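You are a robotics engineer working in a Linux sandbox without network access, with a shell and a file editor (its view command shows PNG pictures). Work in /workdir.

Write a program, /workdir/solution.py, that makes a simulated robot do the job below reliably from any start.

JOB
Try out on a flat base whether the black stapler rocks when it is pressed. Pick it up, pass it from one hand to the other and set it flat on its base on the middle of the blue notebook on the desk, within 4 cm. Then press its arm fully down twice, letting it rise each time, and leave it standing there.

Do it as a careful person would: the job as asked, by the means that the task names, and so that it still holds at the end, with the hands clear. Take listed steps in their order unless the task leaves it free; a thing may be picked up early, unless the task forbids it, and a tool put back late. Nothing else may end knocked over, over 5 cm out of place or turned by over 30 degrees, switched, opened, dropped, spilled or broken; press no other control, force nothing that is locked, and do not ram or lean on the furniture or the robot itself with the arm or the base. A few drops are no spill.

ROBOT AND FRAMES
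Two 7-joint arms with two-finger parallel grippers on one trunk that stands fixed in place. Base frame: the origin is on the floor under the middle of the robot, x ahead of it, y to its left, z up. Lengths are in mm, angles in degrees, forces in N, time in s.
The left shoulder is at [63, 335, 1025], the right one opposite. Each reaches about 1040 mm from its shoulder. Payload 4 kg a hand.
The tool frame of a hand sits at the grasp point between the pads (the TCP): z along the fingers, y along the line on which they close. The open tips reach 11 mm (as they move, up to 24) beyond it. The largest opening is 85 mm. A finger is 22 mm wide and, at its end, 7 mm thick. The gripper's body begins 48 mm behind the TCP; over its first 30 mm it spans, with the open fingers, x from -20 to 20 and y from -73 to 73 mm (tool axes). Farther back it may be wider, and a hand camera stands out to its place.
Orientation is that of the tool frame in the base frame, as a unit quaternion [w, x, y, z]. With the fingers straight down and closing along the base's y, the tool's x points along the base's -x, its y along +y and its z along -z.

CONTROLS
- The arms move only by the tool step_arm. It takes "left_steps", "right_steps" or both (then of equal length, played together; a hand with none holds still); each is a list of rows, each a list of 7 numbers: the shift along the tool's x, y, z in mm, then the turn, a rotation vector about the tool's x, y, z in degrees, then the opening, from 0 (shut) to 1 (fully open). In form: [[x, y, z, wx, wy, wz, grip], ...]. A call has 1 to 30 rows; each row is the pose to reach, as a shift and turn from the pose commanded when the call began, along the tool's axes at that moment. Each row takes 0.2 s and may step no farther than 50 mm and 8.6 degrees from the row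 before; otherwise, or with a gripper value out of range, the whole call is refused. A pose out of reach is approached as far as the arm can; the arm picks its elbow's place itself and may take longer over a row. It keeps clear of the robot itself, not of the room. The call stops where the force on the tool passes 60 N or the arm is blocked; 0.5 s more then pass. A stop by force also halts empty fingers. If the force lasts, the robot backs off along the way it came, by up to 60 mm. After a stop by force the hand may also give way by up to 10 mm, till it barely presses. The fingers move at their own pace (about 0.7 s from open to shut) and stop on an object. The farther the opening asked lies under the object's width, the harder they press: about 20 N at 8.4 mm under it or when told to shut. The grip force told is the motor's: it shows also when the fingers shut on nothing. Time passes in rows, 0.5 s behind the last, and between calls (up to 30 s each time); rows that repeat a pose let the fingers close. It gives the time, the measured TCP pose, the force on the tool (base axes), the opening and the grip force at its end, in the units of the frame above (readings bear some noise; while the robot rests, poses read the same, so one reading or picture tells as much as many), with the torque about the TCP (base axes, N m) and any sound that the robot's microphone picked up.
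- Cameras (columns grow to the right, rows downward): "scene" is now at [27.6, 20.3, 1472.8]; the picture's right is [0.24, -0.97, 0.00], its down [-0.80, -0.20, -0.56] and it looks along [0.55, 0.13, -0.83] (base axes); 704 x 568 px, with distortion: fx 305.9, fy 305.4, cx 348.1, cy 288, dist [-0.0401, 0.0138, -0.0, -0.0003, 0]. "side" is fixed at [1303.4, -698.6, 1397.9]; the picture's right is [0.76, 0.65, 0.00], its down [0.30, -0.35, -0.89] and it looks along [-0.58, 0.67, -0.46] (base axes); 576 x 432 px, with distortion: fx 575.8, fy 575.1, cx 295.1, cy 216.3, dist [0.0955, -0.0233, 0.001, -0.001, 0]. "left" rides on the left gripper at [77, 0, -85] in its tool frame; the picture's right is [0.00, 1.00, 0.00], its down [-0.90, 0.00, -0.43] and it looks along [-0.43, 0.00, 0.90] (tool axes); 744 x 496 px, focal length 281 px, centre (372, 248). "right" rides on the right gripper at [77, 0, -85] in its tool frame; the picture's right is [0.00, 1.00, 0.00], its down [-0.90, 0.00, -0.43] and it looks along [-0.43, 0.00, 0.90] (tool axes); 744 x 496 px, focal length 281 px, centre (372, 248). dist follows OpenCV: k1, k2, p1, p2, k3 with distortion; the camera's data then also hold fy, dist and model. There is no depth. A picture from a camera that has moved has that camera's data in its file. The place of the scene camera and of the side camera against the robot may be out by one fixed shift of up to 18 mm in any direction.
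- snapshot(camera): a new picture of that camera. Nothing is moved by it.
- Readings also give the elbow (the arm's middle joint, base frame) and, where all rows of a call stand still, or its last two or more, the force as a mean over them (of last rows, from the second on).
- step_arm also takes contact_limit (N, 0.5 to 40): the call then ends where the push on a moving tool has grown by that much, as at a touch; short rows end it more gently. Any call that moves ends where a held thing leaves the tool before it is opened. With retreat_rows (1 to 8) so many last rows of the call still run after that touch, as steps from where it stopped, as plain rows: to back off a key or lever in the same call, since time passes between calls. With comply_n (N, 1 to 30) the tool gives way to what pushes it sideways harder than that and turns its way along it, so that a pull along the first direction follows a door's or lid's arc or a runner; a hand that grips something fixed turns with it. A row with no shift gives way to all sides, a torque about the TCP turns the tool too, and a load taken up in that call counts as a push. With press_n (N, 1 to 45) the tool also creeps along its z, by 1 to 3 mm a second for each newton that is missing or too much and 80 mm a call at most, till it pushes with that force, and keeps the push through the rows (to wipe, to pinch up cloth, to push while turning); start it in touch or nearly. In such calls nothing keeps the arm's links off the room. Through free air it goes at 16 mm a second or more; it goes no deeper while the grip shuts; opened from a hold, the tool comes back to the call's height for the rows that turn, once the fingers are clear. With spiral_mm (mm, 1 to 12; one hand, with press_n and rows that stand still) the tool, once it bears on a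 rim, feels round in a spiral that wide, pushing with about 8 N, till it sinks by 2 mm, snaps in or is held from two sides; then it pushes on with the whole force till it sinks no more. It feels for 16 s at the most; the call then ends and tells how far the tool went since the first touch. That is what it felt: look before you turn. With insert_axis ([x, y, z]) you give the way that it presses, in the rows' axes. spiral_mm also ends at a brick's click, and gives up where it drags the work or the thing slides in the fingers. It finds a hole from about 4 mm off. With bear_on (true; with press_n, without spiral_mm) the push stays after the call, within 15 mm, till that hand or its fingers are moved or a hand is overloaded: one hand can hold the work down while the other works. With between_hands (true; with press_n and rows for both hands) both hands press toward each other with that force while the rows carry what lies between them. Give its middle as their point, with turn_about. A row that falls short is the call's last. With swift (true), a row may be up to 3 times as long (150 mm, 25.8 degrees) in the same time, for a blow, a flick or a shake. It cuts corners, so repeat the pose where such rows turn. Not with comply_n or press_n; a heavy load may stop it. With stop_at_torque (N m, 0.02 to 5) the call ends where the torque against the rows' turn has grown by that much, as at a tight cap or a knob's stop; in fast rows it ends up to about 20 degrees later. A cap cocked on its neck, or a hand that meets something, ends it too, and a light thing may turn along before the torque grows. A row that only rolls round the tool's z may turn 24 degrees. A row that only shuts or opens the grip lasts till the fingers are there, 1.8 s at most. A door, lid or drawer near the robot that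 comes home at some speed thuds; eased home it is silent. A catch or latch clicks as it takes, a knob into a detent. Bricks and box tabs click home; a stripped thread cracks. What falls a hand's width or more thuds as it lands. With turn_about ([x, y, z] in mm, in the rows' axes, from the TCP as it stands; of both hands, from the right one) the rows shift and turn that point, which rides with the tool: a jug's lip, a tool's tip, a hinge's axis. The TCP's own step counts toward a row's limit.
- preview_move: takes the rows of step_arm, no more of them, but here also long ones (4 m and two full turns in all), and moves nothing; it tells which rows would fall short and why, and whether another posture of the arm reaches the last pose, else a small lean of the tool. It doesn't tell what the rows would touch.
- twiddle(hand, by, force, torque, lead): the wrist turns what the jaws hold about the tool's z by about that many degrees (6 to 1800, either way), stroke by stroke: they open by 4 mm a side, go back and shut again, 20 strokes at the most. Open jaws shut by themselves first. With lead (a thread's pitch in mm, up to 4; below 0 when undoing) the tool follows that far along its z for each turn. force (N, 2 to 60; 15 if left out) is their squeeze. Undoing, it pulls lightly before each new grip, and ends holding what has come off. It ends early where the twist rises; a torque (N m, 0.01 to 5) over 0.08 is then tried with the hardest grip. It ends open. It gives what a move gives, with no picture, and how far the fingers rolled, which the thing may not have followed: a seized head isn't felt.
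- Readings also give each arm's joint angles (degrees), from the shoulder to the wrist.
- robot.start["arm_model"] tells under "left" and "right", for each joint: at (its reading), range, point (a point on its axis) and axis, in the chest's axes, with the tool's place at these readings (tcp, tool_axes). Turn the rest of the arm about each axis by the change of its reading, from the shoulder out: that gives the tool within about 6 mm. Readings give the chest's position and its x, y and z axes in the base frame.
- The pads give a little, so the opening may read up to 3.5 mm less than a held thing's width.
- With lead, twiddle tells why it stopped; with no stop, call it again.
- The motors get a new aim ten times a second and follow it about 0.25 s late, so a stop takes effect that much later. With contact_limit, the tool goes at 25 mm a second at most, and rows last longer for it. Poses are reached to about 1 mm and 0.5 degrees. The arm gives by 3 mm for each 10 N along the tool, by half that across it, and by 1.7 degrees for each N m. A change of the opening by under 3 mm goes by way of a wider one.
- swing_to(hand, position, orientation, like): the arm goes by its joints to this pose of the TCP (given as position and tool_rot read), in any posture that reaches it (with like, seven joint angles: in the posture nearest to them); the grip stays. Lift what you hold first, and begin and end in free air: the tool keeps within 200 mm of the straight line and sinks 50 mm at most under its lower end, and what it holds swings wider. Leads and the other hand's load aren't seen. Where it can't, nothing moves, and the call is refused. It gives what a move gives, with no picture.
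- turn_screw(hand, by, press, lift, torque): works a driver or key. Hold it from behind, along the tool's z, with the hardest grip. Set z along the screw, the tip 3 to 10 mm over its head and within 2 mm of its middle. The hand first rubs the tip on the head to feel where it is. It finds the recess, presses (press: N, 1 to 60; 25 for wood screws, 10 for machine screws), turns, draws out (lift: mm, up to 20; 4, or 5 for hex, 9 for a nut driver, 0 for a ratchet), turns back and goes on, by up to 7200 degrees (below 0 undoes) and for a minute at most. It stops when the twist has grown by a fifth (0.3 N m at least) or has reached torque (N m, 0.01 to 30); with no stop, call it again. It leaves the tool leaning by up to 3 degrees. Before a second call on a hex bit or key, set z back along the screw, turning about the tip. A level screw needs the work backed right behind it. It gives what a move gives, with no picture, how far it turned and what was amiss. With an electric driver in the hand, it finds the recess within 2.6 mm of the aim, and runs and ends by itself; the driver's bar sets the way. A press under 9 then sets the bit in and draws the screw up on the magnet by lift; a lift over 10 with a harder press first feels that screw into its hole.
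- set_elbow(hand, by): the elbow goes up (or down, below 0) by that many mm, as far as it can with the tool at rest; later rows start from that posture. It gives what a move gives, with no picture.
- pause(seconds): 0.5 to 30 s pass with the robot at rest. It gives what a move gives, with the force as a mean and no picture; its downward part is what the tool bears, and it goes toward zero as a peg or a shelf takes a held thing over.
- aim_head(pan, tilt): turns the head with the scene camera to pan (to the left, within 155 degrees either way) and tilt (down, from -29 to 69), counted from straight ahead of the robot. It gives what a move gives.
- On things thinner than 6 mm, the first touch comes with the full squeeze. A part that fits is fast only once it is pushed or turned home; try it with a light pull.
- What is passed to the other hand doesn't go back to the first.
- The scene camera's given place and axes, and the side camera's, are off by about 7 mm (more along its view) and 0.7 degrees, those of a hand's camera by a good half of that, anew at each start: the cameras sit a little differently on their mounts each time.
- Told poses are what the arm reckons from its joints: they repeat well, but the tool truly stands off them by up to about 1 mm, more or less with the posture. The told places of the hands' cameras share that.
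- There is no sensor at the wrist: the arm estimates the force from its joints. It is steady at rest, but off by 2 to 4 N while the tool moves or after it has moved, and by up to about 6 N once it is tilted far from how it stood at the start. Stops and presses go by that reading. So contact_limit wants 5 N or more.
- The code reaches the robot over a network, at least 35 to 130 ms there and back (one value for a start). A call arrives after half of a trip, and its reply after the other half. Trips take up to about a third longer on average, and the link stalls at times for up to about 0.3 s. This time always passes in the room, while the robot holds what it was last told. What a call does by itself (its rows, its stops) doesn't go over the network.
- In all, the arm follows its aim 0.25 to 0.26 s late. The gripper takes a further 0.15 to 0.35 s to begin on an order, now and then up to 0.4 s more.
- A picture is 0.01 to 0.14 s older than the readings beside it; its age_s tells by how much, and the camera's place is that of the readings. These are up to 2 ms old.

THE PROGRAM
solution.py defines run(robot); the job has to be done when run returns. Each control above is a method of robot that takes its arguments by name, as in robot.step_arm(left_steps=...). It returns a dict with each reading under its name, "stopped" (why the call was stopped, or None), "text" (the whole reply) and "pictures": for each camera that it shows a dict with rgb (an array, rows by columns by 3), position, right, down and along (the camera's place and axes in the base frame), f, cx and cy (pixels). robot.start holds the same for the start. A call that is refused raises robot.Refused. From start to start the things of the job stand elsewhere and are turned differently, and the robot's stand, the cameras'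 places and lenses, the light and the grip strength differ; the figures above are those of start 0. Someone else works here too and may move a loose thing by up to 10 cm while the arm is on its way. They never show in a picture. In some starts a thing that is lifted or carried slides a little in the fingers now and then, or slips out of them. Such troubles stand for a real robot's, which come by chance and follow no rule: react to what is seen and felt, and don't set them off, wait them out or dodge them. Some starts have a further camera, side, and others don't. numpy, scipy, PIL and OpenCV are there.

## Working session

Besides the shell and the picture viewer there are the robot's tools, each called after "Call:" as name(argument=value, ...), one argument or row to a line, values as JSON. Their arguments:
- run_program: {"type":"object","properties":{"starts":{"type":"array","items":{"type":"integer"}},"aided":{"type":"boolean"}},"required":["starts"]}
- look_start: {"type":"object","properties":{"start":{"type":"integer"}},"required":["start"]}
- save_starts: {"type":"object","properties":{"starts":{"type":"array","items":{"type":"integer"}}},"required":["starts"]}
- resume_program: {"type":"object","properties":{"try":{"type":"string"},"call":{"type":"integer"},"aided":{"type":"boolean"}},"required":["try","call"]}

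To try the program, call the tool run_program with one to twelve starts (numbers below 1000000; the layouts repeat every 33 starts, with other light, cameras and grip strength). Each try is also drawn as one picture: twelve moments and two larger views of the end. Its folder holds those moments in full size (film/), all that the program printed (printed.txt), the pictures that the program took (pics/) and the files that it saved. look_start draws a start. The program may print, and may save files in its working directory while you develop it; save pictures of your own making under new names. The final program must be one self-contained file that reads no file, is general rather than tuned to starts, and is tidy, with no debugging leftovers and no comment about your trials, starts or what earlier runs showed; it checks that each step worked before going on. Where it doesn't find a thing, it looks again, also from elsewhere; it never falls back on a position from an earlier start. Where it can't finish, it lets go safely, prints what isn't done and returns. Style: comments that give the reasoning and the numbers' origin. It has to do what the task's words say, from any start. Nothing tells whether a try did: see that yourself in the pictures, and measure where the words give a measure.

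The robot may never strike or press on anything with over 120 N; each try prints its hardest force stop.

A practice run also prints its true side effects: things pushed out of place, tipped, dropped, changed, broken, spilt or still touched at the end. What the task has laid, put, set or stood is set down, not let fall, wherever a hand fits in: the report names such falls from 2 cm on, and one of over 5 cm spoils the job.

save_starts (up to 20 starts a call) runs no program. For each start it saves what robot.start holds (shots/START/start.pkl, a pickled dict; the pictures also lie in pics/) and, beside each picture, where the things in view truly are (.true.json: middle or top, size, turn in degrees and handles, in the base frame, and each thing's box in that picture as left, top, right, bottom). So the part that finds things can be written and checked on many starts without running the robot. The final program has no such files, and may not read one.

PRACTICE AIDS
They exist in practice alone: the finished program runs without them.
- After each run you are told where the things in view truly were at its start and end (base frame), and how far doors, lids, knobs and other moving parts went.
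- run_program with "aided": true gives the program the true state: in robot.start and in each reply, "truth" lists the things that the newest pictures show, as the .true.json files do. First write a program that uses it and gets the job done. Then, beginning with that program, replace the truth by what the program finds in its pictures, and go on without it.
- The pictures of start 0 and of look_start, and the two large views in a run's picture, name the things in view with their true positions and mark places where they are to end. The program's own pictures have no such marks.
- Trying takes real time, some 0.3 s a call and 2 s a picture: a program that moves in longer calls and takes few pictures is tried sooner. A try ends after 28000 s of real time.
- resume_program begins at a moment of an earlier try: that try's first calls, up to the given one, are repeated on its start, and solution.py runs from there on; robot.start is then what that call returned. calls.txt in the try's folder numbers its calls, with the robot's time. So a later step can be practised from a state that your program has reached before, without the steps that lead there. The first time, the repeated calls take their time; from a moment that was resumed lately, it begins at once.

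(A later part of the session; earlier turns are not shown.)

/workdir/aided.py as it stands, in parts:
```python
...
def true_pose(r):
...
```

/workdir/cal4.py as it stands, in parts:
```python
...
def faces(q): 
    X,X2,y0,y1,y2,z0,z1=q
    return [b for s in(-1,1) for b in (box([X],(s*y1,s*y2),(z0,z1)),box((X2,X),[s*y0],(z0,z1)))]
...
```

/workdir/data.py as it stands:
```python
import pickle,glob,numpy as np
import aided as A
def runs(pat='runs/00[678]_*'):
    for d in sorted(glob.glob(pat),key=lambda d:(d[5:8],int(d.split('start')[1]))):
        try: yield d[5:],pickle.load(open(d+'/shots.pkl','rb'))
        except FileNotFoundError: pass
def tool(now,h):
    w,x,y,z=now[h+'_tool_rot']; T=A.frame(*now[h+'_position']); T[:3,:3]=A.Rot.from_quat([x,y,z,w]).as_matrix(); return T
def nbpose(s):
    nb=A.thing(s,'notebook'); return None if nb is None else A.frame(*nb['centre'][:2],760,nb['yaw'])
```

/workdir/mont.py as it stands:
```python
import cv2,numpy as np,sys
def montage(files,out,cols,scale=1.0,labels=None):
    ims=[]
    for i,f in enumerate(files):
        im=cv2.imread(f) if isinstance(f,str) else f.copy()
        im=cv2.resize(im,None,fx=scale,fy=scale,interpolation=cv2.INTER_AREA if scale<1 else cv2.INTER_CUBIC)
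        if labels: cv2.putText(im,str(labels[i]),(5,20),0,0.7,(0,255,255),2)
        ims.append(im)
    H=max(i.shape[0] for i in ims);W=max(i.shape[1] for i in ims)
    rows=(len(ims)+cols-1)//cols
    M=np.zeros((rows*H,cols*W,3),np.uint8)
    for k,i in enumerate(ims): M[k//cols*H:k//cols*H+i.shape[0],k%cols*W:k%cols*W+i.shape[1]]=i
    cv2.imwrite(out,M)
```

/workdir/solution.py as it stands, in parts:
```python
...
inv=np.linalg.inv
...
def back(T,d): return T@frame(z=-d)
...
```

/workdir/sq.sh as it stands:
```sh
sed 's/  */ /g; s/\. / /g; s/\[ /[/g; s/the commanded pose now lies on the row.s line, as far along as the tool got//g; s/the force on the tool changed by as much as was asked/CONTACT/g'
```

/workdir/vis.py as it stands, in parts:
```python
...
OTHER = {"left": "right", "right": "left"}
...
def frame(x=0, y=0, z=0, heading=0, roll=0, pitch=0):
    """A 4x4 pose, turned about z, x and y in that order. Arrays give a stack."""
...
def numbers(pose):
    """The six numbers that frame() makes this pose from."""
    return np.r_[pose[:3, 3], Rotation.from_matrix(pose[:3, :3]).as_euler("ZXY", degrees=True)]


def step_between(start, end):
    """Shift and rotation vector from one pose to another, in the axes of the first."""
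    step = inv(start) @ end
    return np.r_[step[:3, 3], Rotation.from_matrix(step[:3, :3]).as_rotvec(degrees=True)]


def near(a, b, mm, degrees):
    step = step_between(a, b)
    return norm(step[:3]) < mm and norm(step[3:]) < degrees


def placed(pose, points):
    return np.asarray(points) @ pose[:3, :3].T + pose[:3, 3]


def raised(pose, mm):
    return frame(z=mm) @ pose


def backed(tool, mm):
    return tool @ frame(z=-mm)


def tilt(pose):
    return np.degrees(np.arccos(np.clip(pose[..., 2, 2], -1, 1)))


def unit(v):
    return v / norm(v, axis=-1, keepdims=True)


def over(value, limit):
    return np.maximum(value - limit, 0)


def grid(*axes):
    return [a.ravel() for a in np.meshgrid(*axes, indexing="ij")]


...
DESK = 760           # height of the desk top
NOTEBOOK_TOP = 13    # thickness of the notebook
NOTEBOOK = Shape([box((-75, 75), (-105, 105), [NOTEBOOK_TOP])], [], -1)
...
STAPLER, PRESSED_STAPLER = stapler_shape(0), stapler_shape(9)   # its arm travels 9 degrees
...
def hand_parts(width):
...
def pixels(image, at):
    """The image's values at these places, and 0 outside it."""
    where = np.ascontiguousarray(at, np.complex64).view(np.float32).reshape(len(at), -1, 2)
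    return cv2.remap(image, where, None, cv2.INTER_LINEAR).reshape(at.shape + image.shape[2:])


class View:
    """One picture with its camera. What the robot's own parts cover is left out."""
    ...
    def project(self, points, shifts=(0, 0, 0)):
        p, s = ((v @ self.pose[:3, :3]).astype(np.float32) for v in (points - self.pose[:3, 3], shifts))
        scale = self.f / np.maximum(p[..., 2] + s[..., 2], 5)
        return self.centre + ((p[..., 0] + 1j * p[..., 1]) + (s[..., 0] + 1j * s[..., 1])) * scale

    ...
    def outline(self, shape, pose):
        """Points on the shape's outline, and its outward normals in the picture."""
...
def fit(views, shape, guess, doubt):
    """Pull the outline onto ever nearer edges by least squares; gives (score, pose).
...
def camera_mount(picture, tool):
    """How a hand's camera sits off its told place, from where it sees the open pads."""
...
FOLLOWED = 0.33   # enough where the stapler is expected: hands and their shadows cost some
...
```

```bash
cd /workdir && cat > src/50_robot.py <<'E'


# ------------------------------------------------------------------ the robot

DOWN = np.diag([1.0, -1, -1, 1])   # the tool with its fingers down and its camera ahead
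UPPER_ARM, FOREARM, HAND = 420.8, 314.3, 309.5   # lengths, from the arm model
WIDE, OPEN, SHUT = 85, 75, 0       # openings; OPEN leaves 20 mm on each side of the cap


class Setback(Exception):
    """A step didn't work; another attempt may."""


class Rig:
    """The robot's controls in terms of poses."""

    def __init__(self, robot):
        self.robot, self.now = robot, robot.start
        self.opening = dict.fromkeys(SIDE, WIDE)
        self.mount = dict.fromkeys(SIDE, np.eye(4))
        self.carrier = None   # the hand that should be holding the stapler

    def tool(self, hand):
        pose = frame(*self.now[hand + "_position"])
        pose[:3, :3] = Rotation.from_quat(np.roll(self.now[hand + "_tool_rot"], -1)).as_matrix()
        return pose

    def holds(self, hand):
        """The cap reads 34 to 36 mm between the fingers, and more when gripped askew."""
        return self.opening[hand] == SHUT and 25 < self.now[hand + "_width"] < 52

    def shoulder(self, hand):
        points = self.robot.start["arm_model"][hand]["point"]
        return np.add(self.robot.start["chest position"], [*points[0][:2], points[1][2]])

    def strain(self, hand, tools):
        """How awkward these tool poses are for the arm with its elbow up; 0 is at ease."""
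        along = tools[..., :3, 2]
        wrist = tools[..., :3, 3] - HAND * along - self.shoulder(hand)
        stretch, out = norm(wrist, axis=-1), unit(wrist)
        aside = unit(np.cross([0, 0, 1], out))
        # The last joint ends at 175 degrees, and the arm at 730 mm from shoulder to wrist.
        spin = np.abs(facing(tools) - np.degrees(np.arctan2(out[..., 1], out[..., 0])))
        # A wrist that isn't bent down or aside is near the posture where it flips over.
        cos = np.clip((stretch ** 2 + FOREARM ** 2 - UPPER_ARM ** 2) / (2 * stretch * FOREARM), -1, 1)
        under_forearm = np.cross(aside, out) * cos[..., None] - out * np.sqrt(1 - cos ** 2)[..., None]
        bend = (along * under_forearm).sum(-1) + 0.6 * np.abs((along * aside).sum(-1))
        outboard = SIDE[hand] * wrist[..., 1]   # a wall may stand close beside the desk
        return ((over(stretch, 695) / 10) ** 2 + 20 * over(stretch, 726) + (over(spin, 110) / 12) ** 2
                + (over(0.3, bend) / 0.1) ** 2 + (over(outboard, 40) / 40) ** 2)

    def glide(self, hand, goal, mm, **limits):
        """One straight call at mm a row. Tells whether the hand met something."""
        for _ in range(2):   # word of a lost load also ends a call, of either hand
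            step = step_between(self.tool(hand), goal)
            count = min(int(max(norm(step[:3]) / mm, norm(step[3:]) / 6)) + 1, 30)
            rows = [[*(step * (k + 1) / count).tolist(), self.opening[hand] / WIDE] for k in range(count)]
            self.now = self.robot.step_arm(**{hand + "_steps": rows}, **limits)
            if self.carrier and not self.holds(self.carrier):
                self.carrier = None
                raise Setback("the stapler slipped out of the fingers")
            if "left the tool" not in (self.now["stopped"] or ""):
                break
        return bool(self.now["stopped"])

    def move(self, hand, goal, mm=30):
        """Go through free air in legs of up to 150 mm and 30 degrees.

        Blending the headings, and not taking the shortest turn, keeps the last joint
        off its ends. Between the legs the elbow is kept from swinging out to a wall.
        """
        for _ in range(15):
            start, end = numbers(self.tool(hand) @ DOWN), numbers(goal @ DOWN)
            legs = int(max(norm((end - start)[:3]) / 150, norm((end - start)[3:]) / 30)) + 1
            if self.glide(hand, frame(*(start + (end - start) / legs)) @ DOWN, mm):
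                raise Setback(f"the {hand} arm was stopped: {self.now['stopped']}")
            self.tuck_elbow(hand)
            if legs == 1:
                break
        if not near(self.tool(hand), goal, 10, 5):
            raise Setback(f"the {hand} arm fell short of its goal")

    def tuck_elbow(self, hand):
        if SIDE[hand] * (self.now[hand + "_elbow"] - self.shoulder(hand))[1] > 90:
            self.now = self.robot.set_elbow(hand=hand, by=100)

    def grip(self, hand, opening):
        self.opening[hand] = opening
        self.glide(hand, self.tool(hand), 1)

    def upward_force(self, hand):
        self.now = self.robot.pause(seconds=0.5)
        return self.now[hand + "_ft_force"][2]

    def picture(self, hand):
        return self.robot.snapshot(camera=hand)["pictures"][hand]

    def look(self):
        parts = [placed(self.tool(hand), part)
                 for hand in SIDE for part in hand_parts(self.now[hand + "_width"])]
        return [View(self.picture(hand), self.mount[hand], parts) for hand in SIDE]

    def get_ready(self):
        """Swing both hands round so that their cameras ride on top, and gauge the cameras."""
        for hand in SIDE:   # first to free air before the shoulders, as the swing is wide
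            pose = self.tool(hand)
            pose[:3, 3] = 430, SIDE[hand] * 250, DESK + 300
            if self.glide(hand, pose, 35):
                raise Setback(f"the {hand} arm was stopped: {self.now['stopped']}")
        for hand in SIDE:
            pose = lookout(hand)
            turn = np.roll(Rotation.from_matrix(pose[:3, :3]).as_quat(), 1)
            self.now = self.robot.swing_to(hand=hand, position=pose[:3, 3].tolist(),
                                           orientation=turn.tolist(), like=[0, 10, 0, 100, 0, 45, 0])
        for hand in SIDE:
            self.mount[hand] = camera_mount(self.picture(hand), self.tool(hand))


def facing(tools):
    """The heading that the tool's camera side faces."""
    return np.degrees(np.arctan2(tools[..., 0, 1], -tools[..., 1, 1]))


# Poses that overlook the desk from above all that stands on it, as x, distance from the
# robot's middle, height, turn inward and lean forward.
LOOKOUTS = ((470, 260, 340, 12, 38), (590, 190, 320, 15, 28), (520, 330, 380, 0, 25))


def lookout(hand, number=0):
    x, aside, height, inward, lean = LOOKOUTS[number]
    return frame(x, SIDE[hand] * aside, DESK + height, -SIDE[hand] * inward, 0, -lean) @ DOWN
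E
cat > src/60_job.py <<'E'


# -------------------------------------------------------------------- the job

CARRY = 65      # height of the carried base: low, yet well over the small things on the desk
ATTEMPTS = 10


def grasp_on_cap(x, lean, roll=0):
    """The tool's pose in the stapler's frame, with its pads on the cap's flanks at x.

    The hand leans out over the nearer end, which leaves the other end free. Its camera
    faces the stapler's middle, or away from it where lean is negative.
    """
    height = np.interp(x, (-25, 35, 55), (46, 38, 33))   # the flanks' lower edge
    return frame(x, 0, height, np.where((x > 0) != (lean < 0), 180, 0), roll, -lean) @ DOWN


class Job:
    def __init__(self, robot):
        self.rig = Rig(robot)
        self.stapler = self.notebook = None   # their poses when last seen
        self.hand = None     # the hand whose turn it is
        self.grasp = None    # the carrier's pose in the stapler's frame
        self.front = np.inf  # the nearest x known to be over the desk
        self.passed = self.set_down = False
        self.rocking = []    # degrees by which the base tilted, for each full press

    # ---- looking

    def survey(self):
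        """Find both things from above, from other lookouts too if need be."""
        stapler = notebook = None
        for number in range(len(LOOKOUTS)):
            for hand in SIDE:
                self.rig.opening[hand] = WIDE
                self.rig.move(hand, lookout(hand, number))
            views = self.rig.look()
            stapler = find_stapler(views) if stapler is None else stapler
            notebook = find_notebook(views) if notebook is None else notebook
            if stapler is not None and notebook is not None:
                self.stapler, self.notebook = stapler, notebook
                self.front = min(self.front, placed(stapler, STAPLER.parts[0])[:, 0].min(),
                                 placed(notebook, NOTEBOOK.parts[0])[:, 0].min())
                return
        raise Setback(f"the {'stapler' if stapler is None else 'notebook'} is nowhere to be seen")

    def watch(self):
        """Measure the stapler anew, in the hand or where it stood, and give the views."""
        carrier, views = self.rig.carrier, self.rig.look()
        expected = self.rig.tool(carrier) @ inv(self.grasp) if carrier else self.stapler
        score, pose = follow(views, expected, held=bool(carrier))
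        if score < FOLLOWED:
            raise Setback("the stapler is no longer where it was")
        self.stapler = pose
        if carrier:
            self.grasp = inv(pose) @ self.rig.tool(carrier)
        return views

    def watch_notebook(self):
        """Measure both things; the free hand looks from elsewhere if the notebook is hidden."""
        for number in range(len(LOOKOUTS)):
            if number:
                self.rig.move(OTHER[self.hand], lookout(OTHER[self.hand], number))
            notebook = find_notebook(self.watch())
            if notebook is not None:
                self.notebook = notebook
                return
        raise Setback("the notebook is out of sight")

    def off_middle(self):
        return norm((self.stapler - self.notebook)[:2, 3])

    def stands_on_middle(self):
        """40 mm are allowed; 12 of them are kept for the error in seeing."""
        return self.off_middle() < 28 and tilt(self.stapler) < 8

    # ---- the steps

    def seize(self, hand, grasp):
        """Slide the open fingers over the cap, and shut them once it is seen between them."""
        rig = self.rig
        rig.move(hand, backed(self.stapler @ grasp, 60), 20)
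        for _ in range(3):
            if rig.glide(hand, self.stapler @ grasp, 5, contact_limit=8):
                raise Setback("the fingers met something on their way round the stapler")
            self.watch()
            if near(rig.tool(hand), self.stapler @ grasp, 7, 12):
                rig.grip(hand, SHUT)
                break
        if not rig.holds(hand):
            raise Setback("the fingers got no hold of the stapler")
        self.grasp = inv(self.stapler) @ rig.tool(hand)
        rig.carrier = hand

    def pick_up(self):
        rig, hand = self.rig, self.hand
        x, lean, roll = grid((-36, 36), (-12, *range(30, 61, 5)), range(-45, 46, 5))
        grasps = grasp_on_cap(x, lean, roll)
        tools = self.stapler @ grasps
        # A square grip leaning 40 degrees is best; it may roll where the reach needs that.
        cost = rig.strain(hand, tools) + rig.strain(hand, backed(tools, 60))
        cost += (roll / 8) ** 2 * np.where(x > 0, 1.5, 1) + np.where(lean > 0, ((lean - 40) / 20) ** 2, 1)
        # The end on the hand's own side needs the least turning afterwards.
        cost += 2 * (1 - np.sign(x) * self.stapler[1, 0] * SIDE[hand])
        grasp = grasps[cost.argmin()]

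        rig.opening[hand] = OPEN
        rig.move(hand, raised(backed(self.stapler @ grasp, 60), 40))
        self.watch()
        self.seize(hand, grasp)
        rig.move(hand, raised(rig.tool(hand), DESK + CARRY - self.stapler[2, 3]), 10)
        self.watch()

    def free_end(self):
        """The taker's grasp: 76 mm along and leaning 52 degrees, the hands clear each other."""
        held_at = self.grasp[0, 3]
        return grasp_on_cap(-np.sign(held_at) * np.clip(76 - abs(held_at), 32, 55), 52)

    def hand_over(self):
        rig, giver, taker = self.rig, self.hand, OTHER[self.hand]
        # The stapler is held out crosswise, low over the desk between the two things'
        # places, so that it lands safely if it slips.
        depth, y, skew, roll = grid((40, 70, 100), range(-200, 251, 25), range(-30, 31, 10), range(-45, 46, 5))
        crosswise = np.sign(self.grasp[0, 3]) * SIDE[giver] * 90
        offers = frame(self.front + depth, y, DESK + CARRY + 40, crosswise + skew, roll) @ frame(z=-40)
        between = (self.stapler[1, 3] + self.notebook[1, 3]) / 2
        cost = (roll / 10) ** 2 + (skew / 25) ** 2 + ((y - between) / 120) ** 2 + ((depth - 100) / 40) ** 2
        for hand, tools in ((giver, offers @ self.grasp), (taker, offers @ self.free_end())):
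            cost += rig.strain(hand, tools) + rig.strain(hand, backed(tools, 70))
        offer = offers[cost.argmin()]

        rig.move(giver, offer @ self.grasp, 20)
        rig.opening[taker] = OPEN
        rig.move(taker, backed(offer @ self.free_end(), 90))
        self.watch()
        self.seize(taker, self.free_end())
        rig.grip(giver, OPEN)
        self.passed, self.hand = True, taker   # it never goes back to the giver
        rig.move(giver, backed(rig.tool(giver), 70), 15)
        self.watch()
        rig.move(giver, lookout(giver))

    def set_on_notebook(self):
        rig, hand = self.rig, self.hand
        headings = np.arange(-180, 180, 5)

        def tool_over_middle(heading, height):
            return frame(*self.notebook[:2, 3], DESK + NOTEBOOK_TOP + height, heading) @ self.grasp

        # Turned 60 degrees inward, the hand shows the stapler's side to the other camera.
        # Its wrist stays over the front of the desk, as tall things stand farther back.
        tools = tool_over_middle(headings, 0)
        cost = (rig.strain(hand, tools) + ((facing(tools) + SIDE[hand] * 60) / 20) ** 2
                + (over(backed(tools, HAND)[:, 0, 3], self.front + 80) / 20) ** 2)
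        heading = headings[cost.argmin()]

        for _ in range(4):
            rig.move(hand, tool_over_middle(heading, CARRY - NOTEBOOK_TOP), 20)
            self.watch_notebook()
            if self.off_middle() < 20:
                rig.move(hand, tool_over_middle(heading, 20), 10)
                self.watch_notebook()
            if self.off_middle() < 20:
                break
        else:
            raise Setback("the notebook doesn't stay under the stapler")
        # The arm's spring is too soft for a sure touch, so the way down is also limited:
        # 2 mm more than is seen seats the base without pressing the arm.
        rig.move(hand, tool_over_middle(heading, 12), 10)
        rig.glide(hand, tool_over_middle(heading, -2), 1.5, contact_limit=6)
        self.stapler = frame(*self.notebook[:2, 3], DESK + NOTEBOOK_TOP, heading)
        self.let_go(hand)
        self.watch()
        if not self.stands_on_middle():
            raise Setback("the stapler didn't come to stand on the notebook's middle")
        self.set_down = True

    def let_go(self, hand):
        self.rig.carrier = None
        self.rig.grip(hand, OPEN)
        self.rig.move(hand, raised(backed(self.rig.tool(hand), 20), 90), 15)

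    def press(self):
        """Press the arm to its stop with the shut fingertips, till that was done twice."""
        rig, hand = self.rig, self.hand
        # The tips' edge (11 mm aside, 24 ahead of the TCP) meets the crown of the cap,
        # well within the base, and follows the arc of that spot about the hinge.
        heading, lean = grid(range(0, 360, 15), range(10, 56, 5))
        touches = frame(-42, 0, 57, heading, 0, -lean) @ DOWN @ frame(11, 0, -24)
        tools = self.stapler @ touches
        cost = (rig.strain(hand, tools) + (lean / 30) ** 2 + 30 * np.abs(np.sin(np.radians(heading)))
                + ((facing(tools) + SIDE[hand] * 50) / 50) ** 2)
        touch = touches[cost.argmin()]
        way = unit(np.array([-0.2, 0, -1]))

        rig.move(hand, raised(self.stapler @ touch, 70))
        self.watch_notebook()
        if not self.stands_on_middle():
            raise Setback("the stapler no longer stands on the notebook's middle")
        rest = frame(*self.stapler[:2, 3], DESK + NOTEBOOK_TOP, numbers(self.stapler)[3])
        loose = (2, 2, 1, 1, 3, 3)
        rig.grip(hand, SHUT)
        while len(self.rocking) < 2:
            rig.move(hand, rest @ frame(*-12 * way) @ touch, 10)
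            idle = rig.upward_force(hand)
            # The spring gives with 3 to 6 N over 15 mm, so 14 N can only be the stop. The
            # robot's arm yields some 9 mm till then. A touch limit would ease off too soon.
            for depth in range(24, 33, 2):
                rig.glide(hand, rest @ frame(*depth * way) @ touch, 2.5)
                force = rig.upward_force(hand) - idle
                if force > 14:
                    break
            sunk = (inv(rest) @ rig.tool(hand) - touch)[:3, 3] @ way
            score, pressed = fit(rig.look(), PRESSED_STAPLER, rest, loose)
            rig.move(hand, rest @ frame(*-40 * way) @ touch, 5)
            if force <= 14 or sunk < 14 or score < FOLLOWED:
                raise Setback("the stapler's arm wasn't felt and seen at its stop")
            self.rocking.append(tilt(pressed))
            views = rig.look()
            if fit(views, STAPLER, rest, loose)[0] < max(fit(views, PRESSED_STAPLER, rest, loose)[0], FOLLOWED):
                raise Setback("the stapler's arm wasn't seen to rise")
        rig.move(hand, raised(rig.tool(hand), 50))

    # ---- the whole

    def attempt(self):
        """Do whatever is still to do, beginning and ending with a look at the desk."""
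        self.survey()
        if not (self.set_down and self.stands_on_middle()):
            self.set_down, self.rocking = False, []
            if self.hand is None:   # the hand on the notebook's side is to get it second
                self.hand = "left" if self.stapler[1, 3] > self.notebook[1, 3] else "right"
            if tilt(self.stapler) > 45:
                raise Setback("the stapler lies on its side")
            self.pick_up()
            if not self.passed:
                self.hand_over()
            self.set_on_notebook()
        if len(self.rocking) < 2:
            self.press()
            self.survey()
        if not self.stands_on_middle():
            raise Setback("the stapler has left the notebook's middle")

    def back_off(self):
        """Draw an empty hand back; set down what a hand still holds, and leave it."""
        rig = self.rig
        holders = [hand for hand in SIDE if rig.holds(hand)]
        keeper = self.hand if len(holders) == 2 else next(iter(holders), None)
        rig.carrier = None
        for hand in SIDE:
            if hand != keeper and rig.tool(hand)[2, 3] < DESK + 200:
                rig.grip(hand, OPEN)
                rig.glide(hand, raised(backed(rig.tool(hand), 60), 20), 15)
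        if keeper:
            # 40 mm is the lowest that the TCP stands over the base.
            rig.glide(keeper, raised(rig.tool(keeper), DESK + 36 - rig.tool(keeper)[2, 3]), 3, contact_limit=6)
            self.let_go(keeper)

    def undone(self):
        steps = {"passing the stapler to the other hand": self.passed,
                 "setting it on the middle of the notebook": self.set_down and self.stands_on_middle(),
                 "pressing it twice": len(self.rocking) == 2}
        return [step for step, done in steps.items() if not done] or ["the last check"]


def run(robot):
    job = Job(robot)
    try:
        job.rig.get_ready()
        for _ in range(ATTEMPTS):
            try:
                job.attempt()
            except (Setback, robot.Refused) as trouble:
                print(f"Setback: {trouble}.")
                job.back_off()
                continue
            # Tilts are seen to about 3 degrees.
            print(f"Done: the stapler stands {job.off_middle():.0f} mm from the notebook's middle, and",
                  "rocked" if min(job.rocking) > 4 else "wasn't seen to rock", "when pressed.")
            return
    except (Setback, robot.Refused) as trouble:
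        print(f"Giving up: {trouble}.")
    print("Not done:", ", ".join(job.undone()) + ".")
E
cat > dev_tail.py <<'E'


# ======================= development wrapper (not in the final file)
import pickle as _pk
_run=run
def _thing(r,n): return next((t for t in r.get('truth',[]) if t['name']==n),None)
class _Spy:
    def __init__(s,robot): s.r=robot; s.start=robot.start; s.Refused=robot.Refused; s.log=open('log.txt','w'); s.elb=0; s.truth=None
    def __getattr__(s,name):
        def call(**kw):
            try: r=getattr(s.r,name)(**kw)
            except s.Refused as e: print('REFUSED',name,e,file=s.log,flush=True); raise
            if 'truth' in r: s.truth=r['truth']
            if name in('snapshot','preview_move'): return r
            h=kw.get('hand') or ('left' if 'left_steps' in kw else 'right')
            T=frame(*r[h+'_position']); T[:3,:3]=Rotation.from_quat(np.roll(r[h+'_tool_rot'],-1)).as_matrix()
            s.elb=max(s.elb,r['left_elbow'][1],-r['right_elbow'][1]) if r['time']>12 else 0
            st,a=_thing(r,'stapler'),_thing(r,'stapler arm'); I=lambda v:' '.join('%d'%round(x) for x in v)
            print('%.0f'%r['time'],name[:5],h[0],I(numbers(T@DOWN)),'| F',I(r[h+'_ft_force']),'w',r[h+'_width'],'| j',I(r[h+'_joint angles']),'| e',I(r[h+'_elbow']),r['stopped'] or '',('| S '+I(st['centre'])+' %s %s arm %s'%(st['yaw'],st['tilt'],a and a['now'])) if st else '',file=s.log,flush=True)
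            return r
        return call
def run(robot):
    global follow,find_stapler,find_notebook,print
    import builtins
    spy=_Spy(robot); shots=[]; low=[1]
    def print(*a,file=None,**k):
        builtins.print(*a,file=spy.log,flush=True)
        if file is None: builtins.print(*a)
    N=lambda T:None if T is None else numbers(T).round(1).tolist()
    f0,f1,f2,l0,p0=follow,find_stapler,find_notebook,Rig.look,Rig.picture
    def follow(v,e,held):
        r=f0(v,e,held); print('   follow %.2f'%r[0],N(r[1]),'d',N(inv(e)@r[1]),file=spy.log); shots[-1].update(expected=e,held=held,found=r); low.append(r[0]); return r
    def find_stapler(v): r=f1(v); print('   find_stapler',N(r),file=spy.log); return r
    def find_notebook(v): r=f2(v); print('   find_notebook',N(r),file=spy.log); shots[-1]['nb']=r; return r
    def look(s): shots.append(dict(pics={},now={k:v for k,v in s.now.items() if k!='pictures'},mount=dict(s.mount),tag=tag[-1])); r=l0(s); shots[-1]['truth']=spy.truth or []; return r
    def picture(s,h):
        p=p0(s,h); cnt[0]+=1
        if shots: shots[-1]['pics'][h]={**p,'rgb':cnt[0]}
        return p
    Rig.look,Rig.picture=look,picture; tag=['']; cnt=[0]
    for n in ('survey','pick_up','hand_over','set_on_notebook','press','back_off','stand_up'):
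        if hasattr(Job,n):
            def w(s,*a,_f=getattr(Job,n),_n=n): tag.append(_n); print('==',_n,file=spy.log); return _f(s,*a)
            setattr(Job,n,w)
    if '_hook' in globals(): _hook(spy)
    try: _run(spy)
    finally:
        _pk.dump(shots,open('looks.pkl','wb')); print('elbow %d low scores'%spy.elb,np.sort(low)[:3].round(2).tolist())
E
cat > build.sh <<'E'
#!/bin/sh
# build.sh [extra files]: solution.py from src/ plus extras
cd /workdir; cat src/[0-9]*.py > final.py; cat final.py "$@" > solution.py; cp final.py vis.py; python -c "import solution"
E
chmod +x build.sh; ./build.sh dev_tail.py; df -h /workdir | tail -1
```

```text
/dev/vda        252G  3.2G   78G   4% /
```

Call:
run_program(
  starts=[14,20],
  aided=true,
)

```text
start 14: the program ran to its end; ended at 483 s after 282 calls; force stops 0; side effects: none; picture: runs/010_start14/film.png
truly, at the start (base frame, mm): stapler middle [727.0, 78.0, 776.0], turned 10.0 degrees; notebook middle [724.0, -105.0, 766.0], turned 87.0 degrees; stapler arm middle [728.0, 78.0, 801.0], turned to -0.0 degrees (shut 0.0, open 9.0); rear wheel middle [893.0, 260.0, 766.0], turned to 0.0 degrees (shut 0.0, open 360.0); toy car middle [900.0, 240.0, 773.0], turned -70.0 degrees
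truly, at the end (base frame, mm): stapler middle [729.0, -96.0, 789.0], turned -120.0 degrees; notebook middle [726.0, -104.0, 766.0], turned 86.0 degrees; stapler arm middle [729.0, -97.0, 814.0], turned to -0.0 degrees (shut 0.0, open 9.0); eraser middle [885.0, 10.0, 766.0], turned -60.0 degrees; pencil middle [960.0, -60.0, 764.0], turned -8.0 degrees; coin middle [900.0, 100.0, 761.0], turned -90.0 degrees; coin middle [990.0, 45.0, 761.0], turned -90.0 degrees; coin middle [980.0, 100.0, 761.0], turned -90.0 degrees; front wheel middle [907.0, 220.0, 766.0], turned to 0.0 degrees (shut 0.0, open 360.0); toy car middle [900.0, 240.0, 773.0], turned -70.0 degrees; rear wheel middle [893.0, 260.0, 766.0], turned to 0.0 degrees (shut 0.0, open 360.0); money tin middle [1110.0, 30.0, 805.0], turned -90.0 degrees; letter block middle [1010.0, 200.0, 777.0], turned -102.0 degrees; tumbler middle [930.0, -420.0, 806.0], turned -90.0 degrees
truly, parts that move: stapler arm turns from 0 (shut) to 9 (open) degrees: -0 at the start, -0 to 9 on the way, -0 at the end; rear wheel turns from 0 (shut) to 360 (open) degrees: 0 at the start, 0 to 0 on the way, 0 at the end; front wheel turns from 0 (shut) to 360 (open) degrees: 0 at the start, 0 to 0 on the way, 0 at the end
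Setback: the right arm fell short of its goal.
Setback: the right arm fell short of its goal.
Setback: the right arm fell short of its goal.
Setback: the right arm fell short of its goal.
Setback: the right arm fell short of its goal.
Setback: the right arm fell short of its goal.
Setback: the right arm fell short of its goal.
Setback: the right arm fell short of its goal.
Setback: the right arm fell short of its goal.
Setback: the right arm fell short of its goal.
Not done: pressing it twice.
elbow 472 low scores [0.47, 0.49, 0.51]

start 20: the program ran to its end; ended at 461 s after 266 calls; force stops 0; side effects: none; picture: runs/010_start20/film.png
truly, at the start (base frame, mm): stapler middle [847.0, 294.0, 776.0], turned -176.0 degrees; notebook middle [719.0, -217.0, 766.0], turned -163.0 degrees; stapler arm middle [846.0, 294.0, 801.0], turned to -0.0 degrees (shut 0.0, open 9.0)
truly, at the end (base frame, mm): stapler middle [723.0, -215.0, 789.0], turned 46.0 degrees; notebook middle [720.0, -217.0, 766.0], turned -163.0 degrees; stapler arm middle [724.0, -214.0, 814.0], turned to -0.0 degrees (shut 0.0, open 9.0); tumbler middle [930.0, -270.0, 806.0], turned -90.0 degrees; lid middle [1030.0, -370.0, 970.0], turned -90.0 degrees; water bottle middle [1030.0, -370.0, 866.0], turned -90.0 degrees; sponge middle [920.0, -510.0, 778.0]; pen pot middle [1070.0, -250.0, 809.0], turned -90.0 degrees
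truly, parts that move: stapler arm turns from 0 (shut) to 9 (open) degrees: -0 at the start, -0 to 9 on the way, -0 at the end; front wheel turns from 0 (shut) to 360 (open) degrees: 0 at the start, 0 to 0 on the way, 0 at the end; rear wheel turns from 0 (shut) to 360 (open) degrees: 0 at the start, 0 to 0 on the way, 0 at the end
Setback: the right arm fell short of its goal.
Setback: the right arm fell short of its goal.
Setback: the right arm fell short of its goal.
Setback: the right arm fell short of its goal.
Setback: the right arm fell short of its goal.
Setback: the right arm fell short of its goal.
Setback: the right arm fell short of its goal.
Setback: the right arm fell short of its goal.
Setback: the right arm fell short of its goal.
Setback: the right arm fell short of its goal.
Not done: pressing it twice.
elbow 455 low scores [0.49, 0.49, 0.51]
```

```bash
cd /workdir && head -82 runs/010_start14/log.txt | sh sq.sh | cut -c1-190
```

```text
1 step_ l 430 250 1060 -180 0 0 | F 1 0 -1 w 85.1 | j -30 16 -54 92 14 78 154 | e 155 393 1430 | S 727 78 776 10.0 0 arm -0.0
2 step_ r 429 -250 1060 180 0 0 | F 3 0 2 w 85.1 | j -40 25 -76 92 25 82 142 | e 186 -448 1409 | S 727 78 776 10.0 0 arm -0.0
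10 swing l 470 260 1100 -12 0 -38 | F -2 -1 -1 w 85.1 | j 2 -10 -4 117 -7 35 10 | e -14 338 1439 | S 727 78 776 10.0 0 arm -0.0
18 swing r 470 -260 1100 12 0 -38 | F 0 0 1 w 85.1 | j 1 -10 -5 117 -8 35 11 | e -13 -337 1439 | S 727 78 776 10.0 0 arm -0.0
== survey
19 step_ l 470 261 1100 -12 0 -38 | F -3 -1 0 w 85.1 | j 2 -10 -4 118 -8 34 10 | e -15 339 1439 | S 727 78 776 10.0 0 arm -0.0
19 step_ r 470 -260 1100 12 0 -38 | F -1 0 0 w 85.1 | j 1 -10 -5 118 -8 34 11 | e -15 -337 1439 | S 727 78 776 10.0 0 arm -0.0
 follow 0.53 [727.0, 81.1, 759.7, 10.1, -0.1, 0.1] d [0.2, 0.5, -0.2, 0.2, -0.1, 0.0]
 find_stapler [727.0, 81.1, 759.7, 10.1, -0.1, 0.1]
 find_notebook [720.6, -98.6, 759.7, 86.8, -0.2, -0.7]
== pick_up
33 step_ l 532 197 1030 -4 0 -38 | F -2 -1 0 w 75.2 | j 12 6 -12 117 34 24 -46 | e 102 327 1443 | S 727 78 776 10.0 0 arm -0.0
34 step_ l 593 132 962 3 0 -40 | F -2 0 0 w 75.2 | j 38 23 8 110 54 22 -80 | e 193 235 1412 | S 727 78 776 10.0 0 arm -0.0
36 step_ l 653 68 891 10 0 -40 | F -3 -2 0 w 75.2 | j 44 40 11 94 52 27 -90 | e 261 146 1346 | S 727 78 776 10.0 0 arm -0.0
 follow 0.54 [726.7, 78.1, 759.7, 9.4, -0.2, 0.0] d [-0.9, -2.9, 0.0, -0.8, -0.1, -0.1]
37 step_ l 653 66 852 9 0 -40 | F -3 0 1 w 75.2 | j 47 44 17 97 56 20 -97 | e 264 116 1324 | S 727 78 776 10.0 0 arm -0.0
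41 step_ l 690 71 805 9 0 -40 | F -3 -1 0 w 75.2 | j 44 52 17 91 58 17 -100 | e 303 104 1284 | S 727 78 776 10.0 0 arm -0.0
 follow 0.54 [727.3, 78.4, 759.7, 9.5, -0.3, 0.2] d [0.6, 0.3, -0.0, 0.2, -0.0, 0.1]
43 step_ l 691 72 806 10 0 -40 | F -2 -1 0 w 35.2 | j 44 52 17 91 58 17 -100 | e 303 105 1284 | S 727 78 776 10.0 0 arm -0.0
45 step_ l 692 72 872 10 0 -40 | F -2 0 -3 w 35.2 | j 39 44 9 89 53 26 -88 | e 294 149 1324 | S 728 78 842 10.0 0 arm -0.0
 follow 0.49 [728.4, 78.0, 826.0, 9.6, -0.1, 0.6] d [-0.0, -0.8, 0.6, 0.0, -0.0, 0.2]
== hand_over
47 step_ l 696 63 871 -15 0 -40 | F -3 -1 -3 w 35.2 | j 26 42 0 96 63 7 -71 | e 314 212 1339 | S 732 53 840 -15.0 0 arm -0.0
48 step_ l 702 55 870 -40 0 -40 | F -1 -1 -5 w 35.2 | j -8 52 -44 91 64 16 -28 | e 386 386 1285 | S 730 30 840 -40.0 0 arm -0.0
50 step_ l 707 46 871 -65 0 -40 | F -1 -2 -5 w 35.2 | j -20 72 -73 76 54 40 21 | e 432 472 1162 | S 723 12 841 -65.0 0 arm -0.0
53 set_e l 706 46 871 -65 0 -40 | F 0 0 -5 w 35.2 | j -10 57 -41 77 0 29 57 | e 404 397 1258 | S 722 11 840 -65.0 0 arm -0.0
55 step_ l 712 38 870 -90 0 -40 | F 2 0 -5 w 35.2 | j -8 69 -48 50 5 61 77 | e 447 389 1179 | S 711 -1 839 -90.0 0 arm -0.0
56 step_ r 551 -210 1038 38 0 -43 | F 2 0 0 w 75.2 | j 3 9 5 115 -54 33 80 | e 124 -332 1441 | S 711 0 839 -90.0 0 arm -0.0
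58 step_ r 630 -159 979 64 0 -47 | F 1 0 2 w 75.2 | j -5 32 -1 96 -61 50 109 | e 282 -355 1381 | S 711 0 839 -90.0 0 arm -0.0
60 step_ r 712 -110 918 90 0 -52 | F 3 2 2 w 75.2 | j -4 60 -4 54 -50 75 109 | e 423 -359 1235 | S 711 0 839 -90.0 0 arm -0.0
 follow 0.62 [711.2, 1.4, 823.6, -90.0, 0.0, 0.3] d [-0.9, -0.8, -1.1, 0.0, 0.0, 0.3]
61 step_ r 711 -85 897 90 0 -52 | F 2 1 3 w 75.2 | j -2 62 -3 55 -53 73 111 | e 430 -345 1225 | S 711 0 839 -90.0 0 arm -0.0
64 step_ r 711 -38 860 90 0 -52 | F 2 2 1 w 75.2 | j 2 65 -5 55 -54 67 111 | e 440 -321 1205 | S 711 0 839 -90.0 0 arm -0.0
 follow 0.57 [711.2, 1.3, 823.5, -89.9, -0.1, 0.1] d [-0.0, 0.0, -0.1, 0.1, -0.1, -0.2]
66 step_ r 712 -38 860 90 0 -52 | F 3 1 1 w 35.2 | j 2 65 -5 55 -54 67 111 | e 440 -321 1205 | S 711 0 839 -90.0 0 arm -0.0
68 step_ l 712 38 870 -90 0 -41 | F 1 -1 -3 w 75.2 | j -8 69 -48 51 5 60 78 | e 447 391 1179 | S 711 0 838 -90.0 0 arm -0.0
69 step_ l 711 83 923 -90 0 -41 | F 1 -1 -3 w 75.2 | j -12 65 -50 49 4 67 78 | e 430 416 1206 | S 711 0 838 -90.0 0 arm -0.0
 follow 0.53 [710.9, 0.6, 821.9, -90.2, 0.6, 3.7] d [0.5, 0.1, -0.8, -0.1, 0.8, 3.7]
71 step_ l 631 142 983 -64 0 -40 | F 0 -1 -3 w 75.2 | j -28 40 -50 90 -4 37 60 | e 295 463 1348 | S 711 0 838 -90.0 0 arm -0.0
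74 set_e l 631 141 983 -64 0 -40 | F 1 0 -2 w 75.2 | j -6 32 -12 90 -41 46 88 | e 278 360 1383 | S 711 0 838 -90.0 0 arm -0.0
76 step_ l 550 201 1040 -38 0 -39 | F 0 0 -1 w 75.2 | j -4 9 -6 111 -40 33 65 | e 126 339 1440 | S 711 0 838 -90.0 0 arm -0.0
78 step_ l 470 261 1101 -12 0 -38 | F -1 -2 -2 w 75.2 | j -4 -10 -9 118 -9 35 12 | e -15 331 1439 | S 711 0 838 -90.0 0 arm -0.0
== set_on_notebook
79 step_ r 707 -85 863 75 0 -50 | F 1 2 0 w 35.2 | j -2 56 -6 75 -60 52 114 | e 407 -345 1262 | S 716 -48 840 -105.0 2 arm -0.0
80 step_ r 702 -131 865 60 1 -49 | F 2 0 0 w 35.2 | j -4 49 -6 89 -71 39 118 | e 376 -357 1302 | S 720 -99 842 -120.0 4 arm -0.0
 follow 0.51 [719.4, -101.1, 820.6, -120.7, -0.1, -4.4] d [1.8, 0.8, -4.3, -0.4, -0.0, -4.4]
 find_notebook [723.3, -101.0, 759.0, 86.9, -0.3, -0.2]
83 step_ r 705 -134 835 60 0 -53 | F 2 2 0 w 35.2 | j -9 54 -11 90 -79 38 131 | e 397 -388 1271 | S 724 -100 815 -119.0 1 arm -0.0
 follow 0.47 [723.3, -102.0, 791.9, -120.5, -0.2, 0.9] d [1.7, -0.1, -1.9, -0.2, -0.2, 0.6]
 find_notebook [723.4, -101.2, 758.7, 86.9, -0.3, -0.1]
86 step_ r 706 -132 828 61 0 -52 | F 2 2 0 w 35.2 | j -8 55 -10 89 -78 38 130 | e 400 -385 1267 | S 724 -99 807 -119.0 0 arm -0.0
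89 step_ r 707 -132 816 61 0 -52 | F 0 1 1 w 35.2 | j -8 56 -11 89 -78 38 131 | e 405 -385 1259 | S 725 -98 795 -119.0 0 arm -0.0
90 step_ r 706 -132 816 61 0 -52 | F 1 1 2 w 75.2 | j -8 56 -11 89 -78 38 132 | e 405 -386 1259 | S 724 -99 789 -119.0 0 arm -0.0
92 step_ r 698 -146 918 61 0 -52 | F 1 1 2 w 75.2 | j -8 45 -8 89 -69 44 117 | e 352 -376 1324 | S 724 -99 789 -119.0 0 arm -0.0
 follow 0.61 [722.8, -97.9, 773.3, -118.5, 0.3, 0.1] d [-2.5, -2.2, 0.3, 1.5, 0.3, 0.1]
== press
94 step_ r 721 -101 922 61 0 -33 | F 2 0 2 w 75.2 | j 13 46 10 71 -45 51 79 | e 356 -269 1318 | S 724 -99 789 -119.0 0 arm -0.0
95 step_ r 745 -58 927 61 0 -15 | F 1 1 0 w 75.2 | j 22 60 21 33 -30 79 51 | e 399 -195 1234 | S 724 -99 789 -119.0 0 arm -0.0
 follow 0.61 [724.0, -96.5, 772.8, -119.1, 0.1, 0.3] d [-1.9, 0.4, -0.5, -0.6, -0.2, 0.2]
 find_notebook [723.0, -99.7, 759.3, 86.7, -0.1, -0.5]
99 step_ r 745 -58 927 62 0 -15 | F 1 0 0 w 0.0 | j 22 60 21 33 -30 79 52 | e 399 -196 1235 | S 724 -99 789 -119.0 0 arm -0.0
101 step_ r 745 -58 868 61 0 -15 | F 1 0 2 w 0.0 | j 24 62 22 41 -32 71 55 | e 402 -185 1223 | S 724 -99 789 -119.0 0 arm -0.0
102 pause r 746 -58 868 61 0 -15 | F 1 0 1 w 0.0 | j 24 62 22 41 -32 71 55 | e 402 -185 1222 | S 724 -99 789 -119.0 0 arm -0.0
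106 step_ r 749 -52 841 61 0 -15 | F -1 -1 13 w 0.0 | j 24 64 22 41 -32 68 55 | e 407 -181 1210 | S 724 -98 789 -119.0 0 arm 9.0
107 pause r 749 -52 841 61 0 -15 | F -1 -1 13 w 0.0 | j 24 64 22 41 -32 68 55 | e 407 -181 1210 | S 724 -98 789 -119.0 0 arm 9.0
108 step_ r 750 -52 841 61 0 -15 | F -3 -3 24 w 0.0 | j 24 64 22 41 -32 68 54 | e 408 -180 1207 | S 725 -98 789 -119.0 0 arm 9.0
109 pause r 750 -52 841 61 0 -15 | F -3 -2 24 w 0.0 | j 24 64 22 41 -32 68 55 | e 408 -180 1207 | S 725 -98 789 -119.0 0 arm 9.0
112 step_ r 742 -62 876 61 0 -15 | F 2 1 1 w 0.0 | j 23 61 21 40 -31 72 54 | e 401 -189 1227 | S 725 -98 789 -119.0 0 arm -0.0
Setback: the right arm fell short of its goal.
== back_off
114 step_ r 742 -62 876 61 0 -15 | F 2 0 1 w 74.8 | j 23 61 21 40 -31 72 54 | e 401 -189 1227 | S 725 -98 789 -119.0 0 arm -0.0
116 step_ r 735 -76 954 61 0 -15 | F 2 0 1 w 74.8 | j 22 57 21 35 -29 82 52 | e 390 -205 1254 | S 725 -98 789 -119.0 0 arm -0.0
== survey
118 step_ l 470 260 1101 -12 0 -38 | F -2 0 -1 w 85.1 | j -4 -10 -9 117 -9 35 12 | e -15 331 1439 | S 725 -98 789 -119.0 0 arm -0.0
119 step_ r 647 -137 1003 45 0 -22 | F 3 -1 2 w 84.9 | j 27 32 25 78 -32 58 51 | e 264 -234 1380 | S 725 -98 789 -119.0 0 arm -0.0
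121 step_ r 557 -197 1051 28 0 -30 | F 1 1 2 w 84.9 | j 35 11 31 103 -26 42 38 | e 130 -289 1438 | S 725 -98 789 -119.0 0 arm -0.0
122 step_ r 472 -260 1101 12 0 -38 | F 1 1 0 w 84.9 | j 33 -11 21 118 7 35 -4 | e -4 -379 1438 | S 725 -98 789 -119.0 0 arm -0.0
 follow 0.61 [725.4, -94.7, 769.3, -118.5, -0.6, 1.5] d [-3.6, -5.3, 8.6, 1.4, -0.4, 1.5]
 find_stapler [725.4, -94.7, 769.3, -118.5, -0.6, 1.5]
 find_notebook [720.6, -98.7, 759.7, 86.7, -0.2, -0.5]
== press
134 step_ r 563 -193 1042 29 0 -30 | F 0 -1 1 w 84.9 | j 33 12 28 104 -26 40 39 | e 138 -287 1436 | S 725 -98 789 -119.0 0 arm -0.0
```

```bash
cd /workdir && ls runs/010_start14/pics | head -12; ls runs/010_start14/pics | wc -l; cat > lk.py <<'E'
import pickle,glob,sys,cv2,numpy as np
from data import tool,A
from vis import *
from mont import montage
np.set_printoptions(suppress=True,linewidth=160,precision=1)
def looks(d):
    L=pickle.load(open(d+'/looks.pkl','rb')); F=sorted(f for f in glob.glob(d+'/pics/*.png') if '/000_' not in f)
    for s in L:
        for h in s['pics']: k=s['pics'][h]['rgb']-1; s['pics'][h]['file']=F[k] if k<len(F) else None
    return L
def views(s):
    hp=[placed(tool(s['now'],h),q) for h in SIDE for q in hand_parts(s['now'][h+'_width'])]
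    return [View({**s['pics'][h],'rgb':cv2.imread(s['pics'][h]['file'])[...,::-1].copy()},s['mount'][h],hp) for h in SIDE]
def crop(v,poses,size=440,shape=None,minspan=130):
    shape=shape or STAPLER; poses=[p for p in poses if p is not None]
    at=v.project(placed(poses[0],np.vstack(shape.parts))).astype(complex); c=(at.real.max()+at.real.min())/2+1j*(at.imag.max()+at.imag.min())/2; k=.9*size/max(np.ptp(at.real),np.ptp(at.imag),minspan); h=size/2
    im=cv2.warpAffine((255*(v.rgb[...,::-1]/255)**.7).astype(np.uint8),np.array([[k,0,h-k*c.real],[0,k,h-k*c.imag]]),(size,size),flags=cv2.INTER_CUBIC)
    for T,col in zip(poses,((0,255,0),(0,0,255),(255,255,0))):
        at=v.project(v.outline(shape,T)[0])
        for u in (at[pixels(v.shown,at)>0]-c)*k+h+h*1j: cv2.circle(im,(round(u.real),round(u.imag)),1,col,-1)
    return im
if __name__=='__main__':
    L=looks(glob.glob('runs/'+sys.argv[1])[-1]); ims=[];lab=[]
    print([(i,s['tag'][:6],round(s['now']['time'])) for i,s in enumerate(L)][:24])
    for i in map(int,sys.argv[2:]):
        s=L[i]
        for v in views(s): ims.append(crop(v,[s['found'][1],A.true_pose(s)],640) if 'found' in s else v.rgb[...,::-1]); lab.append('%d %s'%(i,s['tag']))
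    montage(ims,'viz/m.png',2 if len(ims)<5 else 4,1 if len(ims)<5 else .7,lab)
E
python lk.py 010_start14 7 8
```

```text
000_left.json
000_left.png
000_right.json
000_right.png
000_scene.json
000_scene.png
000_side.json
000_side.png
007_left.json
007_left.png
008_right.json
008_right.png
168
[(0, 'survey', 19), (1, 'pick_u', 36), (2, 'pick_u', 41), (3, 'pick_u', 45), (4, 'hand_o', 60), (5, 'hand_o', 64), (6, 'hand_o', 69), (7, 'set_on', 80), (8, 'set_on', 83), (9, 'set_on', 92), (10, 'press', 95), (11, 'press', 109), (12, 'survey', 122), (13, 'press', 137), (14, 'press', 151), (15, 'survey', 163), (16, 'press', 178), (17, 'press', 192), (18, 'survey', 204), (19, 'press', 218), (20, 'press', 232), (21, 'survey', 244), (22, 'press', 259), (23, 'press', 272)]
```

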